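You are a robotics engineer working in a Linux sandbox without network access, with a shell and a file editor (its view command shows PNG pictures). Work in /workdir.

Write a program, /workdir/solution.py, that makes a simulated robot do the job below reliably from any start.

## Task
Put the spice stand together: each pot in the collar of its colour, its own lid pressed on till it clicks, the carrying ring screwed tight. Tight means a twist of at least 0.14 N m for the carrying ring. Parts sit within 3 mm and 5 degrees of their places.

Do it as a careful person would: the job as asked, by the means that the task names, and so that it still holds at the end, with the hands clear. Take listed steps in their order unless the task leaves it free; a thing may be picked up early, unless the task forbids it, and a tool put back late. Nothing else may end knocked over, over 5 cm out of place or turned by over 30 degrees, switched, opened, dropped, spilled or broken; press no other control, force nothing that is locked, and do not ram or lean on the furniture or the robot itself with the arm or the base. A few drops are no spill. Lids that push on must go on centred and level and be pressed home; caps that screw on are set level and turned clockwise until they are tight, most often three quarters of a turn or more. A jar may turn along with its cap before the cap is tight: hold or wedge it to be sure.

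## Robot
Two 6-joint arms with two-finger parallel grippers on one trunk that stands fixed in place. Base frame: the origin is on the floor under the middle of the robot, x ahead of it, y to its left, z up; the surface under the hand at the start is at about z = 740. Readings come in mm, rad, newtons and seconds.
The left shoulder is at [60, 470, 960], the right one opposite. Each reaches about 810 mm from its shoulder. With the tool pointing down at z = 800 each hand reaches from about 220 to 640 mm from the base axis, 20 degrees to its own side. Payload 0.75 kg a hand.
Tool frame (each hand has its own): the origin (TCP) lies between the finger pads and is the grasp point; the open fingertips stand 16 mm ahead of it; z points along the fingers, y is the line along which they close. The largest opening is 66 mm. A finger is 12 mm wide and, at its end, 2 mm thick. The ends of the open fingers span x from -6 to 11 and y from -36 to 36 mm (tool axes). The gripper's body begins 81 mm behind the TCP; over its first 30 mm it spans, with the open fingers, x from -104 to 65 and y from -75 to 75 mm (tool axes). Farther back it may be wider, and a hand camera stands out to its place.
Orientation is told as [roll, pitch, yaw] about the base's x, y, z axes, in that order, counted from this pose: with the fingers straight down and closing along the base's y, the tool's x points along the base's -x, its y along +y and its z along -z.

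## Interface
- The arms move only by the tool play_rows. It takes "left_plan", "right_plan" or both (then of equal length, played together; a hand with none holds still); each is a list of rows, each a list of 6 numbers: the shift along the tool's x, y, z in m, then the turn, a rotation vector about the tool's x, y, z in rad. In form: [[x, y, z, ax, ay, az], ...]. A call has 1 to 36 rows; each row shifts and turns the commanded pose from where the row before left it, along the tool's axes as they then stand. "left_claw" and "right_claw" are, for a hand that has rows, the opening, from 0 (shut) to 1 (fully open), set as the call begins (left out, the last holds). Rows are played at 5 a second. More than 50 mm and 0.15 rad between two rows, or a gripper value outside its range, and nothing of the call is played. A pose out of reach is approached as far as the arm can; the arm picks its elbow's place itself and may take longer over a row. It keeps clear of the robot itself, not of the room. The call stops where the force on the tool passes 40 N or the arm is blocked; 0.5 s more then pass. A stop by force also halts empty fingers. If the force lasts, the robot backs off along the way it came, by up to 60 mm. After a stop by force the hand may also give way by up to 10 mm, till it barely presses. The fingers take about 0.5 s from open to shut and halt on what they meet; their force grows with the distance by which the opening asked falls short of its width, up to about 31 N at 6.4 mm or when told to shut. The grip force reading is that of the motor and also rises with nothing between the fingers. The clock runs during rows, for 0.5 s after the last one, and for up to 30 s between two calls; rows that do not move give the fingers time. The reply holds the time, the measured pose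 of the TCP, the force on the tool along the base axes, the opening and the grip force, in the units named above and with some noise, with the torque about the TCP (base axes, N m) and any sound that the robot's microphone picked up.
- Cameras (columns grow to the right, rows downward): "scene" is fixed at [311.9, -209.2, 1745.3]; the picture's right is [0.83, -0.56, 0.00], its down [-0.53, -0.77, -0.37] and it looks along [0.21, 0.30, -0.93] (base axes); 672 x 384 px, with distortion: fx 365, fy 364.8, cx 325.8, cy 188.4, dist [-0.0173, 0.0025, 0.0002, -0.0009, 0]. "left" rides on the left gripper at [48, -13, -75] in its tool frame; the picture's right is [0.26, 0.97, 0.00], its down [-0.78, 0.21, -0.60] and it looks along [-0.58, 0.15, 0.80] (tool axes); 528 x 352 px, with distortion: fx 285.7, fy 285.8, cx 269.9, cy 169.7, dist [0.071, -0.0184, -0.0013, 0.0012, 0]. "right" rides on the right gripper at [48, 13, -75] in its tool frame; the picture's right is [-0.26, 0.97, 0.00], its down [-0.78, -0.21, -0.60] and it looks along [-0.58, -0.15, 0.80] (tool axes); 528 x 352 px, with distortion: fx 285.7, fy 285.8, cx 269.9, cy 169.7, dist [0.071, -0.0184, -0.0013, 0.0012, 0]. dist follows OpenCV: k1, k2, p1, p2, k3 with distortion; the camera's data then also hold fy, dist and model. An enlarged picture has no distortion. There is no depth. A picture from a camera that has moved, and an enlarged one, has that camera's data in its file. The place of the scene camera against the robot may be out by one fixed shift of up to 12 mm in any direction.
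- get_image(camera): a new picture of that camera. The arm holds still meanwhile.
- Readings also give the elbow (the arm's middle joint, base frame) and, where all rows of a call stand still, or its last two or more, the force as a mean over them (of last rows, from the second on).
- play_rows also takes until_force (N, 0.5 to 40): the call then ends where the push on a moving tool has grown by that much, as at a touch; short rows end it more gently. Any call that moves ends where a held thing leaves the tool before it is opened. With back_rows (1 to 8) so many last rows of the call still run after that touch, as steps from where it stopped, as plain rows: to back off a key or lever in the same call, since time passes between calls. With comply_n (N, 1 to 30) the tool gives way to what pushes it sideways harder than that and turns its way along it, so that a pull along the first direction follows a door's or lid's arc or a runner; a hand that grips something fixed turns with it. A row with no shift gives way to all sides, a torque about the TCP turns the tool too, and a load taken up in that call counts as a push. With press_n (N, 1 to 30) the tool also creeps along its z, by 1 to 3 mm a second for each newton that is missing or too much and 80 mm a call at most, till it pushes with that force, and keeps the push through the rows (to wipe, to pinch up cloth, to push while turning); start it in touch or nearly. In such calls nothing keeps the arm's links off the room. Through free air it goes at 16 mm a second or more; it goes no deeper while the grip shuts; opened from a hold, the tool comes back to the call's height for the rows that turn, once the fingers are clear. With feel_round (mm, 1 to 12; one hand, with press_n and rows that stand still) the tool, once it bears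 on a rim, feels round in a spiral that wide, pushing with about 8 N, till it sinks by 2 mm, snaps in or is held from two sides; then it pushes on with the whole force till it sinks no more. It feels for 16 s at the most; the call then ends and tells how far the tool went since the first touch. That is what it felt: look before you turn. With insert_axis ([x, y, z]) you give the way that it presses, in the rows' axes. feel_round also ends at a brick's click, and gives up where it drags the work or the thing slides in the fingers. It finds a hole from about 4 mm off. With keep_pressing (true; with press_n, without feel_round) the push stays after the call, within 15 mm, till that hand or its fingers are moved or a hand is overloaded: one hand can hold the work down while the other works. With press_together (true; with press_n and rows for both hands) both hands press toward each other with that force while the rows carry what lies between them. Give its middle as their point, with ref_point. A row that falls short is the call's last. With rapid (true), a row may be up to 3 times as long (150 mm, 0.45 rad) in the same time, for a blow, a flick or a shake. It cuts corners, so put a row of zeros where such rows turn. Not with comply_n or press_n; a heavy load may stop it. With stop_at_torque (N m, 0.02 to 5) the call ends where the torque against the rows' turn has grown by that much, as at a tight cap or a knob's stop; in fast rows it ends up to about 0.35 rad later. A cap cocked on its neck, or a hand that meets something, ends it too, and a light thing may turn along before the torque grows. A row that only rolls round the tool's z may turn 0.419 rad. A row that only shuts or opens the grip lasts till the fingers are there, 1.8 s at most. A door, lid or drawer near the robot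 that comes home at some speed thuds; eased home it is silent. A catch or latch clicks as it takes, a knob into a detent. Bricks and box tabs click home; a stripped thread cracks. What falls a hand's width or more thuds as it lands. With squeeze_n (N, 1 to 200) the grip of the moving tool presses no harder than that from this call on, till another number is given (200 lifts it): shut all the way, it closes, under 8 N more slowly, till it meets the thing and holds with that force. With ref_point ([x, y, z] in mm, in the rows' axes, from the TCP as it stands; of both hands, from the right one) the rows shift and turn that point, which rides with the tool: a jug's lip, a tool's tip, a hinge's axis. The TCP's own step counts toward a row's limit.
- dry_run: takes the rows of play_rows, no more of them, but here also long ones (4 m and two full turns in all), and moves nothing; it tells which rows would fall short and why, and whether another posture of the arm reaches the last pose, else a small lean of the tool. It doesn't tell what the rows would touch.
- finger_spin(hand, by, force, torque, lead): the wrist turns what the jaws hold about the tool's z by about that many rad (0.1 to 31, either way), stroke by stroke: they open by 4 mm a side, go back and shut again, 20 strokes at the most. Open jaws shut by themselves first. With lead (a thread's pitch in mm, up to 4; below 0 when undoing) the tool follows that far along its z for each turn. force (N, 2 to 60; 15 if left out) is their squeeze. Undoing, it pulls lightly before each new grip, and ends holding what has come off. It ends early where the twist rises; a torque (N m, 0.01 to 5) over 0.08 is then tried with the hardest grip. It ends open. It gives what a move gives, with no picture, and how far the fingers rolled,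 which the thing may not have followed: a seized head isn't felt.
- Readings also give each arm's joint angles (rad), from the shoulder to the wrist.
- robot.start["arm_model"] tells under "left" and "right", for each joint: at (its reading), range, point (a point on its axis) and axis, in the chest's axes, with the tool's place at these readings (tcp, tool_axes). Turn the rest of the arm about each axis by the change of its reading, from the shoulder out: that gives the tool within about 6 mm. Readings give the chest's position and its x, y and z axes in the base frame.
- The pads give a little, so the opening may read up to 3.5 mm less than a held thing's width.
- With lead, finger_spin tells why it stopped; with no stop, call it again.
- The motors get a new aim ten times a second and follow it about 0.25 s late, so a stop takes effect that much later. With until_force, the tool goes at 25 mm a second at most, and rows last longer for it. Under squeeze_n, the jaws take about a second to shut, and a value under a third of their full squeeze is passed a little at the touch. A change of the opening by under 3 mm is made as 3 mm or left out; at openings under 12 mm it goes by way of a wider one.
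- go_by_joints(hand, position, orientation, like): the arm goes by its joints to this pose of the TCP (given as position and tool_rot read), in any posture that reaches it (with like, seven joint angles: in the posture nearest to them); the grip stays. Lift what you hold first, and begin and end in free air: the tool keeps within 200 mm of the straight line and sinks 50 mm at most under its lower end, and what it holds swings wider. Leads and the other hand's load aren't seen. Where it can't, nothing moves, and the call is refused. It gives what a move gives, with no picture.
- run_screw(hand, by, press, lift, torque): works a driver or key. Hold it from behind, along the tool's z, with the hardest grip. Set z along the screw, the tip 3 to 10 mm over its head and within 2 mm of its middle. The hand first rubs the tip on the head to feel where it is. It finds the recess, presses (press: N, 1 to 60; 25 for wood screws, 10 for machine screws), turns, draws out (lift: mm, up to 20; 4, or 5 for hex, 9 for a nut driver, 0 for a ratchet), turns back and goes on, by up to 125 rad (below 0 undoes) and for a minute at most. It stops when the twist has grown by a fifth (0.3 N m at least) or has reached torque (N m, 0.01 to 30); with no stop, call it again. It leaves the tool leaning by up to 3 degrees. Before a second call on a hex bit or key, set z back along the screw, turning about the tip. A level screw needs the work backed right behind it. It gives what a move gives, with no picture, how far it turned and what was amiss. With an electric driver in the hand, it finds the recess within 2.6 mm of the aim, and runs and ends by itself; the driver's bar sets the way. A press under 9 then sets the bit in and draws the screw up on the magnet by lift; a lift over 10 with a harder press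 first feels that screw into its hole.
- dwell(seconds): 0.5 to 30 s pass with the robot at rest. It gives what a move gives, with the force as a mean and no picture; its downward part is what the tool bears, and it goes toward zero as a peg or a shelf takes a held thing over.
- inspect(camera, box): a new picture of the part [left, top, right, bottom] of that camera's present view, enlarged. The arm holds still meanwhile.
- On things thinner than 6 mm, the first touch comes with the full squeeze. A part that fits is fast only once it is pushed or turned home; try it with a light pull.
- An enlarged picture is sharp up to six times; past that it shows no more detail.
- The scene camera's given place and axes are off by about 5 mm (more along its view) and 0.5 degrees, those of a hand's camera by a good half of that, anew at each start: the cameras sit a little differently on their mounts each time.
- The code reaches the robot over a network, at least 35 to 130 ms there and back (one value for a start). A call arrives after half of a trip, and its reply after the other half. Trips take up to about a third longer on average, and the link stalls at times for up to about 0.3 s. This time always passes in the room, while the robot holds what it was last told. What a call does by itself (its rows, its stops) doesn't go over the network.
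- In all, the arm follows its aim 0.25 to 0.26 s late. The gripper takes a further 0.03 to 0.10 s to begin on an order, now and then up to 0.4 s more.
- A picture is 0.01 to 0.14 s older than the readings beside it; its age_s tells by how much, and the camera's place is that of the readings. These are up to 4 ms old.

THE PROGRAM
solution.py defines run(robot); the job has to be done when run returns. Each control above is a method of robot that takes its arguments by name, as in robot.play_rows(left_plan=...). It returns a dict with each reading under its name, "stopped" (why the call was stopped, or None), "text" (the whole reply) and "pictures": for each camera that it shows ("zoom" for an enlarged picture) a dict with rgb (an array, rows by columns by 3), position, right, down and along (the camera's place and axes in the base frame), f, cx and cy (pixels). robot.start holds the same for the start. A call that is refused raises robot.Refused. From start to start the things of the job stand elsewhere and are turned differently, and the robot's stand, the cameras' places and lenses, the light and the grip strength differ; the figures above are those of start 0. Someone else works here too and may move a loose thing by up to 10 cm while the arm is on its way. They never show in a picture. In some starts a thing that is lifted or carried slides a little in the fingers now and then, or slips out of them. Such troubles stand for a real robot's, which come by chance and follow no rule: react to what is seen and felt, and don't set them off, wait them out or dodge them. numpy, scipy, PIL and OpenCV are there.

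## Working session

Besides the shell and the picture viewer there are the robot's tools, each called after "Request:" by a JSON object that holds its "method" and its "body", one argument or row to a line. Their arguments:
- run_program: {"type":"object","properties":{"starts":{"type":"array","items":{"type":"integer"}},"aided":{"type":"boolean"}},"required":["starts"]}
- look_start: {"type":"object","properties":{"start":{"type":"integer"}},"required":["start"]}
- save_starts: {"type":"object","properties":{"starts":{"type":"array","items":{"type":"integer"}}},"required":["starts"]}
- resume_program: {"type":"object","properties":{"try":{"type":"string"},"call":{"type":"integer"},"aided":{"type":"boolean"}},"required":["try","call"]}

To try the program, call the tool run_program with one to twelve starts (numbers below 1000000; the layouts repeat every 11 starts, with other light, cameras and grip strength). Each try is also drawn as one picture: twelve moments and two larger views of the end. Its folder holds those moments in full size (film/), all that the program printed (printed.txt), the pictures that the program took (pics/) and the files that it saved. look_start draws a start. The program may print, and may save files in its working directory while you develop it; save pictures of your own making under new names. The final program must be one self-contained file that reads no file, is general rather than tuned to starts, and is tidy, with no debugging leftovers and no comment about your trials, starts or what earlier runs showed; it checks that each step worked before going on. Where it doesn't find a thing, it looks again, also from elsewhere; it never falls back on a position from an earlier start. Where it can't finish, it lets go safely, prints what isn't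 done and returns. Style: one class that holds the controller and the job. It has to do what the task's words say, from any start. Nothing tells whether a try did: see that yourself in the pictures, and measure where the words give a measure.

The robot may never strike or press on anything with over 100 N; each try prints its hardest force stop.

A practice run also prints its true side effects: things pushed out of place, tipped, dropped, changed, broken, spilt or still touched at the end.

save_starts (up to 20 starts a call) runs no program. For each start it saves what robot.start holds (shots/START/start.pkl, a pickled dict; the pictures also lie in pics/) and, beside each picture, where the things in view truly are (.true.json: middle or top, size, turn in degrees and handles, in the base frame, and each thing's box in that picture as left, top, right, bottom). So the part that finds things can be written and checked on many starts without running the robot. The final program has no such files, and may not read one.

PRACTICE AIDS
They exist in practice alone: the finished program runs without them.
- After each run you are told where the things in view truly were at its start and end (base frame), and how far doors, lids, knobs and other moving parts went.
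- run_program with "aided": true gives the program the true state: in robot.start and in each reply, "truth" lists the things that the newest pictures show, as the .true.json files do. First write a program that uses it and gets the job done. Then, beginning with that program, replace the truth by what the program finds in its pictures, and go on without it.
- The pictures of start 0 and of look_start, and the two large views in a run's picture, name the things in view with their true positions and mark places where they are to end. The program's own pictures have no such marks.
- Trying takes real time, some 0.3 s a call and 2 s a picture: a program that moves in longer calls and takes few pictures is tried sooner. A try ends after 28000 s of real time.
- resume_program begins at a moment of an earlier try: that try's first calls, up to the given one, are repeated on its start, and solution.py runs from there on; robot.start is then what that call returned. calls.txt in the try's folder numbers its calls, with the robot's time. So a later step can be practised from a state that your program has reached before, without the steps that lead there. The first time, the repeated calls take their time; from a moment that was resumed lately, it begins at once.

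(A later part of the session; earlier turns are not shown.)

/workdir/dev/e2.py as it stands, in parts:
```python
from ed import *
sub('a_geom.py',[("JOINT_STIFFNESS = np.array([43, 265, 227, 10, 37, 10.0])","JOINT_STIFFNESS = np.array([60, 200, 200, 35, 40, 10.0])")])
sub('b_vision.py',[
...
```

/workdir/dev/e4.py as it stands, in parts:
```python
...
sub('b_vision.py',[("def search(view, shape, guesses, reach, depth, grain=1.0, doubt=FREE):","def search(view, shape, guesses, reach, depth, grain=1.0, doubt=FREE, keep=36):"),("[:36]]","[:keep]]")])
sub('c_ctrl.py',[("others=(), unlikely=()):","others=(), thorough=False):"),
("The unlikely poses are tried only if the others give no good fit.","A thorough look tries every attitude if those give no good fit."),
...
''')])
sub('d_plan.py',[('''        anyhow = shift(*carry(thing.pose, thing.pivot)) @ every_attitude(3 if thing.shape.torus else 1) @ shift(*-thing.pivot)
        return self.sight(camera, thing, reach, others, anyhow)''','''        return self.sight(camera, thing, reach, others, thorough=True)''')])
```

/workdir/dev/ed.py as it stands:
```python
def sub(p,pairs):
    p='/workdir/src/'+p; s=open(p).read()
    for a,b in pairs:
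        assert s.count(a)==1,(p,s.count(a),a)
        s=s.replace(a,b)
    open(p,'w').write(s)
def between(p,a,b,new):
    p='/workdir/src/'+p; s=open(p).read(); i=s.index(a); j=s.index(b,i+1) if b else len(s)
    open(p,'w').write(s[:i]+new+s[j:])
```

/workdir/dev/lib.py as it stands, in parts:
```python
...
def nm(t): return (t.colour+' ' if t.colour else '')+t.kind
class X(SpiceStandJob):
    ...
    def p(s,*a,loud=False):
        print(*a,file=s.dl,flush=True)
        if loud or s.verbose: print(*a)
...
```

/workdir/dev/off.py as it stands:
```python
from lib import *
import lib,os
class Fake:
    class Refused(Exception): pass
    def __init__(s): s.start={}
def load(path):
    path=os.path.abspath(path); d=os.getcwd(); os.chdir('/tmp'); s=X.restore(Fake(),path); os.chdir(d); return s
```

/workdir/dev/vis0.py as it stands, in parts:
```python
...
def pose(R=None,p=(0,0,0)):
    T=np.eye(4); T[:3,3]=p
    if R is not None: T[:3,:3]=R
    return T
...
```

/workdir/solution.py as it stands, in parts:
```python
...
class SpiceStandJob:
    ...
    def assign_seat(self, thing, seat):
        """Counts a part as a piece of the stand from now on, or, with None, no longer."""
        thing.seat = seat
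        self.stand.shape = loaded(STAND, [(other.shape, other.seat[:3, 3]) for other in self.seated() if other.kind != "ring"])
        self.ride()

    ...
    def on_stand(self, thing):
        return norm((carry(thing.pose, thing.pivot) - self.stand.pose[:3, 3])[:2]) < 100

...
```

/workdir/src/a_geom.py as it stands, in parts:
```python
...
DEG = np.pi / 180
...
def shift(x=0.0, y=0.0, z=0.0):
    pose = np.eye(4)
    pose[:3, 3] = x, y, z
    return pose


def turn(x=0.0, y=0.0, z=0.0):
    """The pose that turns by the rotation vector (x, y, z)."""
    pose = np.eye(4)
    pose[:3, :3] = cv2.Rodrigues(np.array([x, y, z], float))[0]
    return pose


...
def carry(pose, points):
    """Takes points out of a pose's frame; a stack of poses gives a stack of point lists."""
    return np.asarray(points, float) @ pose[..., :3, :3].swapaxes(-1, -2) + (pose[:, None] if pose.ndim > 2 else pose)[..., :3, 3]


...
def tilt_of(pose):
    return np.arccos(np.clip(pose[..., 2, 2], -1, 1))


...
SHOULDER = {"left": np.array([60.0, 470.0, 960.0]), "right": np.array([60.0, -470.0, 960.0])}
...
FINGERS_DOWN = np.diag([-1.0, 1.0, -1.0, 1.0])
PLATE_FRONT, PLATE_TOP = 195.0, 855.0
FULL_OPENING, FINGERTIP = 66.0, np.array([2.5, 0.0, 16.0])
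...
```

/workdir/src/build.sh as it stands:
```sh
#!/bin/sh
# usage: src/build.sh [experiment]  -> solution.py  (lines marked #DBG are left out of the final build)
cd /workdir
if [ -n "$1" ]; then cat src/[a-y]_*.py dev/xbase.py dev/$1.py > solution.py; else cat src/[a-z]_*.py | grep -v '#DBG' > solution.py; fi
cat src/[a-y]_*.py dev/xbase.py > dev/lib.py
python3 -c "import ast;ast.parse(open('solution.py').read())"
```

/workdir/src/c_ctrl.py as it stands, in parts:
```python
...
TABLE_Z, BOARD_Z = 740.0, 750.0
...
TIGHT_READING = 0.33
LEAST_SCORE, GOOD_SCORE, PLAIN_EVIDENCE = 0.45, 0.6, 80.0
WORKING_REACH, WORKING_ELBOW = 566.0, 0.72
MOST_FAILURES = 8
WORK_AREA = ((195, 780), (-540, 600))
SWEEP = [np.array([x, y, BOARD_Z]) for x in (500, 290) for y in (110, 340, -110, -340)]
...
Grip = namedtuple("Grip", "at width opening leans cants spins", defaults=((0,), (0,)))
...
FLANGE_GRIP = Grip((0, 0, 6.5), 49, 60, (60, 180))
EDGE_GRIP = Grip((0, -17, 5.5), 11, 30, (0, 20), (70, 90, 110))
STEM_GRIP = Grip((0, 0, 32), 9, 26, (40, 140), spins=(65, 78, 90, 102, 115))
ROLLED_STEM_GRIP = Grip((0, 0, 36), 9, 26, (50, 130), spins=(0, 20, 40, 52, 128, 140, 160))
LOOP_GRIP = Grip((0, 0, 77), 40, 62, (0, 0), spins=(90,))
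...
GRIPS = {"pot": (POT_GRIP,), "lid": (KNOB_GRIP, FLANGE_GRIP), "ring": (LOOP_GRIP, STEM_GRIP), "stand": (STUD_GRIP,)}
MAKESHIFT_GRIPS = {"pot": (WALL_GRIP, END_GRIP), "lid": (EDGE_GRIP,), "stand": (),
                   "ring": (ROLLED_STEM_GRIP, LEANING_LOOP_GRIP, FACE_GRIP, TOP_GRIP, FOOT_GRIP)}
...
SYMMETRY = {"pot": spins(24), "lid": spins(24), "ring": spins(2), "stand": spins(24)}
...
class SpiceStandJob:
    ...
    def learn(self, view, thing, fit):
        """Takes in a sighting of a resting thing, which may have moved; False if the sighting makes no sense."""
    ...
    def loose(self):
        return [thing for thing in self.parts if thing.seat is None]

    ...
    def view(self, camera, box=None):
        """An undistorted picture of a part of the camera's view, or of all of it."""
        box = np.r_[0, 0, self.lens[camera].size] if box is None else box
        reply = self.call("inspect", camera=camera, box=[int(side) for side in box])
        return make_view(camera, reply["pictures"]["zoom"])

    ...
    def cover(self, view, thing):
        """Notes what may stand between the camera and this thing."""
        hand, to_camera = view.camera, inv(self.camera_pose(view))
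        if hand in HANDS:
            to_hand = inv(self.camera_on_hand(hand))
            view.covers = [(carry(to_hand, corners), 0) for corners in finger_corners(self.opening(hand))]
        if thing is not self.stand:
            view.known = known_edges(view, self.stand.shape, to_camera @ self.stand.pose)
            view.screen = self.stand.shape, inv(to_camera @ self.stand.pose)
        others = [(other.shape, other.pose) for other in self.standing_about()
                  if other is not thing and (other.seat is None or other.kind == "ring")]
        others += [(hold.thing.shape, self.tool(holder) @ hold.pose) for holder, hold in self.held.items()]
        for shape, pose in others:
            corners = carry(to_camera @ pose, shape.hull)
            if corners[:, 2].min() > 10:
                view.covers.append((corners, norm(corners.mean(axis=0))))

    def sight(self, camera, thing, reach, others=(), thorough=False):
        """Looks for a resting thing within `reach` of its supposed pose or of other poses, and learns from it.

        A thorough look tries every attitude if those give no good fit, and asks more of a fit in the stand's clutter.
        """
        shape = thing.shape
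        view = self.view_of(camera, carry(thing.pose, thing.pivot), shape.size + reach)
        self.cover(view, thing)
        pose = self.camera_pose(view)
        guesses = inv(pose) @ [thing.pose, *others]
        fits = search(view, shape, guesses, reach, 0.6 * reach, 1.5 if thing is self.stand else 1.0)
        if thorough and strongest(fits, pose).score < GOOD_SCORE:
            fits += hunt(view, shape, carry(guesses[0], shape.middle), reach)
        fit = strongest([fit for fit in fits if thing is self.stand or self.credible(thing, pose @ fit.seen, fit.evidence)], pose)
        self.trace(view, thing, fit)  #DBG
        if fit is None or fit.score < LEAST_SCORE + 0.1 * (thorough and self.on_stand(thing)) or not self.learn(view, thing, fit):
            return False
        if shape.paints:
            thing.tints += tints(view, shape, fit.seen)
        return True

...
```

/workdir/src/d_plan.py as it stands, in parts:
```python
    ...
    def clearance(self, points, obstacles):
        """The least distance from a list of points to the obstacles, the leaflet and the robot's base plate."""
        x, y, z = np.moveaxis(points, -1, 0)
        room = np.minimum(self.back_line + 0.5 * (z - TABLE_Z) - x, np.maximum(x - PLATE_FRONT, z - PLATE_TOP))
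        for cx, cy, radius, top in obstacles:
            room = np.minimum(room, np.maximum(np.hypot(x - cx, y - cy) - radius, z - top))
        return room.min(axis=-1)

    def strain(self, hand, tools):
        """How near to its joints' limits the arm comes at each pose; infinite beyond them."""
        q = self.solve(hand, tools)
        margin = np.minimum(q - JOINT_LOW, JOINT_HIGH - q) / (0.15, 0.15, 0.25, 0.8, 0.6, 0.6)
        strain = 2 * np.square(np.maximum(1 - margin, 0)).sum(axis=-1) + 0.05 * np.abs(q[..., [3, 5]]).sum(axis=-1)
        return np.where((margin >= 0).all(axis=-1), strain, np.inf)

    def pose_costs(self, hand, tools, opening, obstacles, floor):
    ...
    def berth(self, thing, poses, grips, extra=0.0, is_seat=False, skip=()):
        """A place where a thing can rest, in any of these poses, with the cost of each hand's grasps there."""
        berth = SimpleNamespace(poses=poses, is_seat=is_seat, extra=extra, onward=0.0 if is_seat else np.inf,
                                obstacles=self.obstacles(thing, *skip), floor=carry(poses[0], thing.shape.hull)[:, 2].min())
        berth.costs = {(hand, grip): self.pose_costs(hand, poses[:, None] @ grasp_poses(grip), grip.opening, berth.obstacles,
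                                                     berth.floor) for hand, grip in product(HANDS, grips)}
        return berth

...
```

```bash
cd /workdir/dev && cp -r ../src ../src_bak4 && python3 - <<'E'
from ed import *
sub('a_geom.py',[("PLATE_FRONT, PLATE_TOP = 195.0, 855.0","PLATE_FRONT, PLATE_TOP = 175.0, 838.0\nOUTWARD_SWING = 0.4")])
sub('c_ctrl.py',[("WORK_AREA = ((195, 780), (-540, 600))","WORK_AREA, WALL_LINE = ((195, 780), (-540, 600)), 625.0"),
("EDGE_GRIP = Grip((0, -17, 5.5), 11, 30, (0, 20), (70, 90, 110))\n","EDGE_GRIP = Grip((0, -17, 5.5), 11, 30, (0, 20), (70, 90, 110))\nRIM_GRIP = Grip((0, -20, 5.5), 7, 21, (0, 30), (60, 75, 90, 105, 120))\n"),
('"lid": (EDGE_GRIP,)','"lid": (EDGE_GRIP, RIM_GRIP)'),
("""        for shape, pose in others:
            corners = carry(to_camera @ pose, shape.hull)
            if corners[:, 2].min() > 10:
                view.covers.append((corners, norm(corners.mean(axis=0))))
""","""        hulls = [carry(to_camera @ pose, shape.hull) for shape, pose in others]
        plate = list(product((PLATE_FRONT - 60, PLATE_FRONT), thing.pose[1, 3] + np.array([-70, 70]), [PLATE_TOP]))
        covers = [(corners, norm(corners.mean(axis=0))) for corners in hulls] + [(carry(to_camera, plate), 0)]
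        view.covers += [cover for cover in covers if cover[0][:, 2].min() > 10]
"""),
("""        A thorough look tries every attitude if those give no good fit, and asks more of a fit in the stand's clutter.
""","""        A thorough look tries every attitude if those give no good fit, and therefore asks more of a fit.
"""),
("""        if fit is None or fit.score < LEAST_SCORE + 0.1 * (thorough and self.on_stand(thing)) or not self.learn(view, thing, fit):
            return False
""","""        if fit is None or fit.score < LEAST_SCORE + 0.1 * (thorough and self.on_stand(thing)):
            return False
        if thorough and fit.score * fit.evidence < LEAST_MERIT or not self.learn(view, thing, fit):
            return False
"""),
("LEAST_SCORE, GOOD_SCORE, PLAIN_EVIDENCE = 0.45, 0.6, 80.0","LEAST_SCORE, GOOD_SCORE, PLAIN_EVIDENCE, LEAST_MERIT = 0.45, 0.6, 80.0, 28.0")])
sub('d_plan.py',[('''the obstacles, the leaflet and the robot's base plate."""''','''the obstacles, the leaflet, the wall and the robot's base plate."""'''),
("""        room = np.minimum(self.back_line + 0.5 * (z - TABLE_Z) - x, np.maximum(x - PLATE_FRONT, z - PLATE_TOP))
""","""        room = np.min([self.back_line + 0.5 * (z - TABLE_Z) - x, WALL_LINE - y,
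                       np.maximum(x - PLATE_FRONT - 4, z - PLATE_TOP - 15)], axis=0)
"""),
("""        return np.where((margin >= 0).all(axis=-1), strain, np.inf)
""","""        outward = q[..., 0] * np.sign(SHOULDER[hand][1])
        return np.where((margin >= 0).all(axis=-1) & (outward < OUTWARD_SWING), strain, np.inf)
""")])
E
cd .. && src/build.sh x9 && cp final_v1.py solution.py && cd dev && cat > t25.py <<'E'
from off import *
import glob
names={v:k[:-5] for k,v in vars(lib).items() if k.endswith('_GRIP')}
def quick(s,th):
    src=s.berth(th,th.pose@SYMMETRY[th.kind],GRIPS[th.kind]+MAKESHIFT_GRIPS[th.kind])
    return sorted((round(float(c.min()),1),h[0],names[g]) for (h,g),c in src.costs.items() if np.isfinite(c.min()))
if __name__=='__main__':
    for f in ('050_start224/state602','050_start229/state448','050_start229/state545'):
        fs=sorted(glob.glob('../runs/%s/state*.pkl'%f.split('/')[0]),key=lambda p:int(p.split('state')[-1][:-4])); n=int(f.split('state')[1])
        s=load(next(p for p in fs if int(p.split('state')[-1][:-4])>=n))
        for th in s.loose():
            if th.kind=='lid' and tilt_of(th.pose)>.5: print(f,nm(th),carry(th.pose,th.pivot),round(tilt_of(th.pose)/DEG),quick(s,th))
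    s=load('../runs/046_start202/state454.pkl')
    for t in s.loose(): t.found=False
    for k,tilt in ((0,0),(0,90),(0,180),(4,0),(4,134),(8,0),(8,95.4)):
        th=s.parts[k]; s.assign_seat(th,None) if th.seat is not None else 0; line=''
        for gap in (0,15,40):
            ok=n=0
            for y in range(-450,520,120):
                for yaw in range(0,360,60) if tilt%180 else (0,):
                    A=turn(z=(yaw+y)*DEG)@turn(x=tilt*DEG); c=carry(A,th.shape.hull); th.pose=shift(175+gap-c[:,0].min(),y,740-c[:,2].min())@A; th.found=True
                    ok+=bool(quick(s,th)); n+=1
            line+=' gap %d: %d/%d'%(gap,ok,n)
        th.found=False; print(th.kind,tilt,line)
E
python3 t25.py
```

```text
050_start224/state602 white lid [196.9 158.1 753.5] 134 [(2.7, 'l', 'RIM'), (4.3, 'l', 'EDGE')]
050_start229/state448 blue lid [575.6 122.6 782.9] 65 [(5.8, 'l', 'RIM')]
050_start229/state545 blue lid [575.3 122.6 783.6] 66 [(4.8, 'l', 'RIM')]
pot 0  gap 0: 9/9 gap 15: 9/9 gap 40: 9/9
pot 90  gap 0: 51/54 gap 15: 54/54 gap 40: 54/54
pot 180  gap 0: 9/9 gap 15: 9/9 gap 40: 9/9
lid 0  gap 0: 9/9 gap 15: 9/9 gap 40: 9/9
lid 134  gap 0: 52/54 gap 15: 54/54 gap 40: 54/54
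ring 0  gap 0: 9/9 gap 15: 9/9 gap 40: 9/9
ring 95.4  gap 0: 54/54 gap 15: 54/54 gap 40: 54/54
```

```bash
cd /workdir && ls && wc -l src/*.py && cmp solution.py final_v1.py && echo same
```

```text
dev
final_v1.py
joints.txt
pics
runs
shots
solution.py
src
src_bak1
src_bak2
src_bak3
src_bak4
start0
tt.py
  176 src/a_geom.py
  395 src/b_vision.py
  478 src/c_ctrl.py
  335 src/d_plan.py
  175 src/e_seat.py
  237 src/f_job.py
    4 src/z_run.py
 1800 total
same
```

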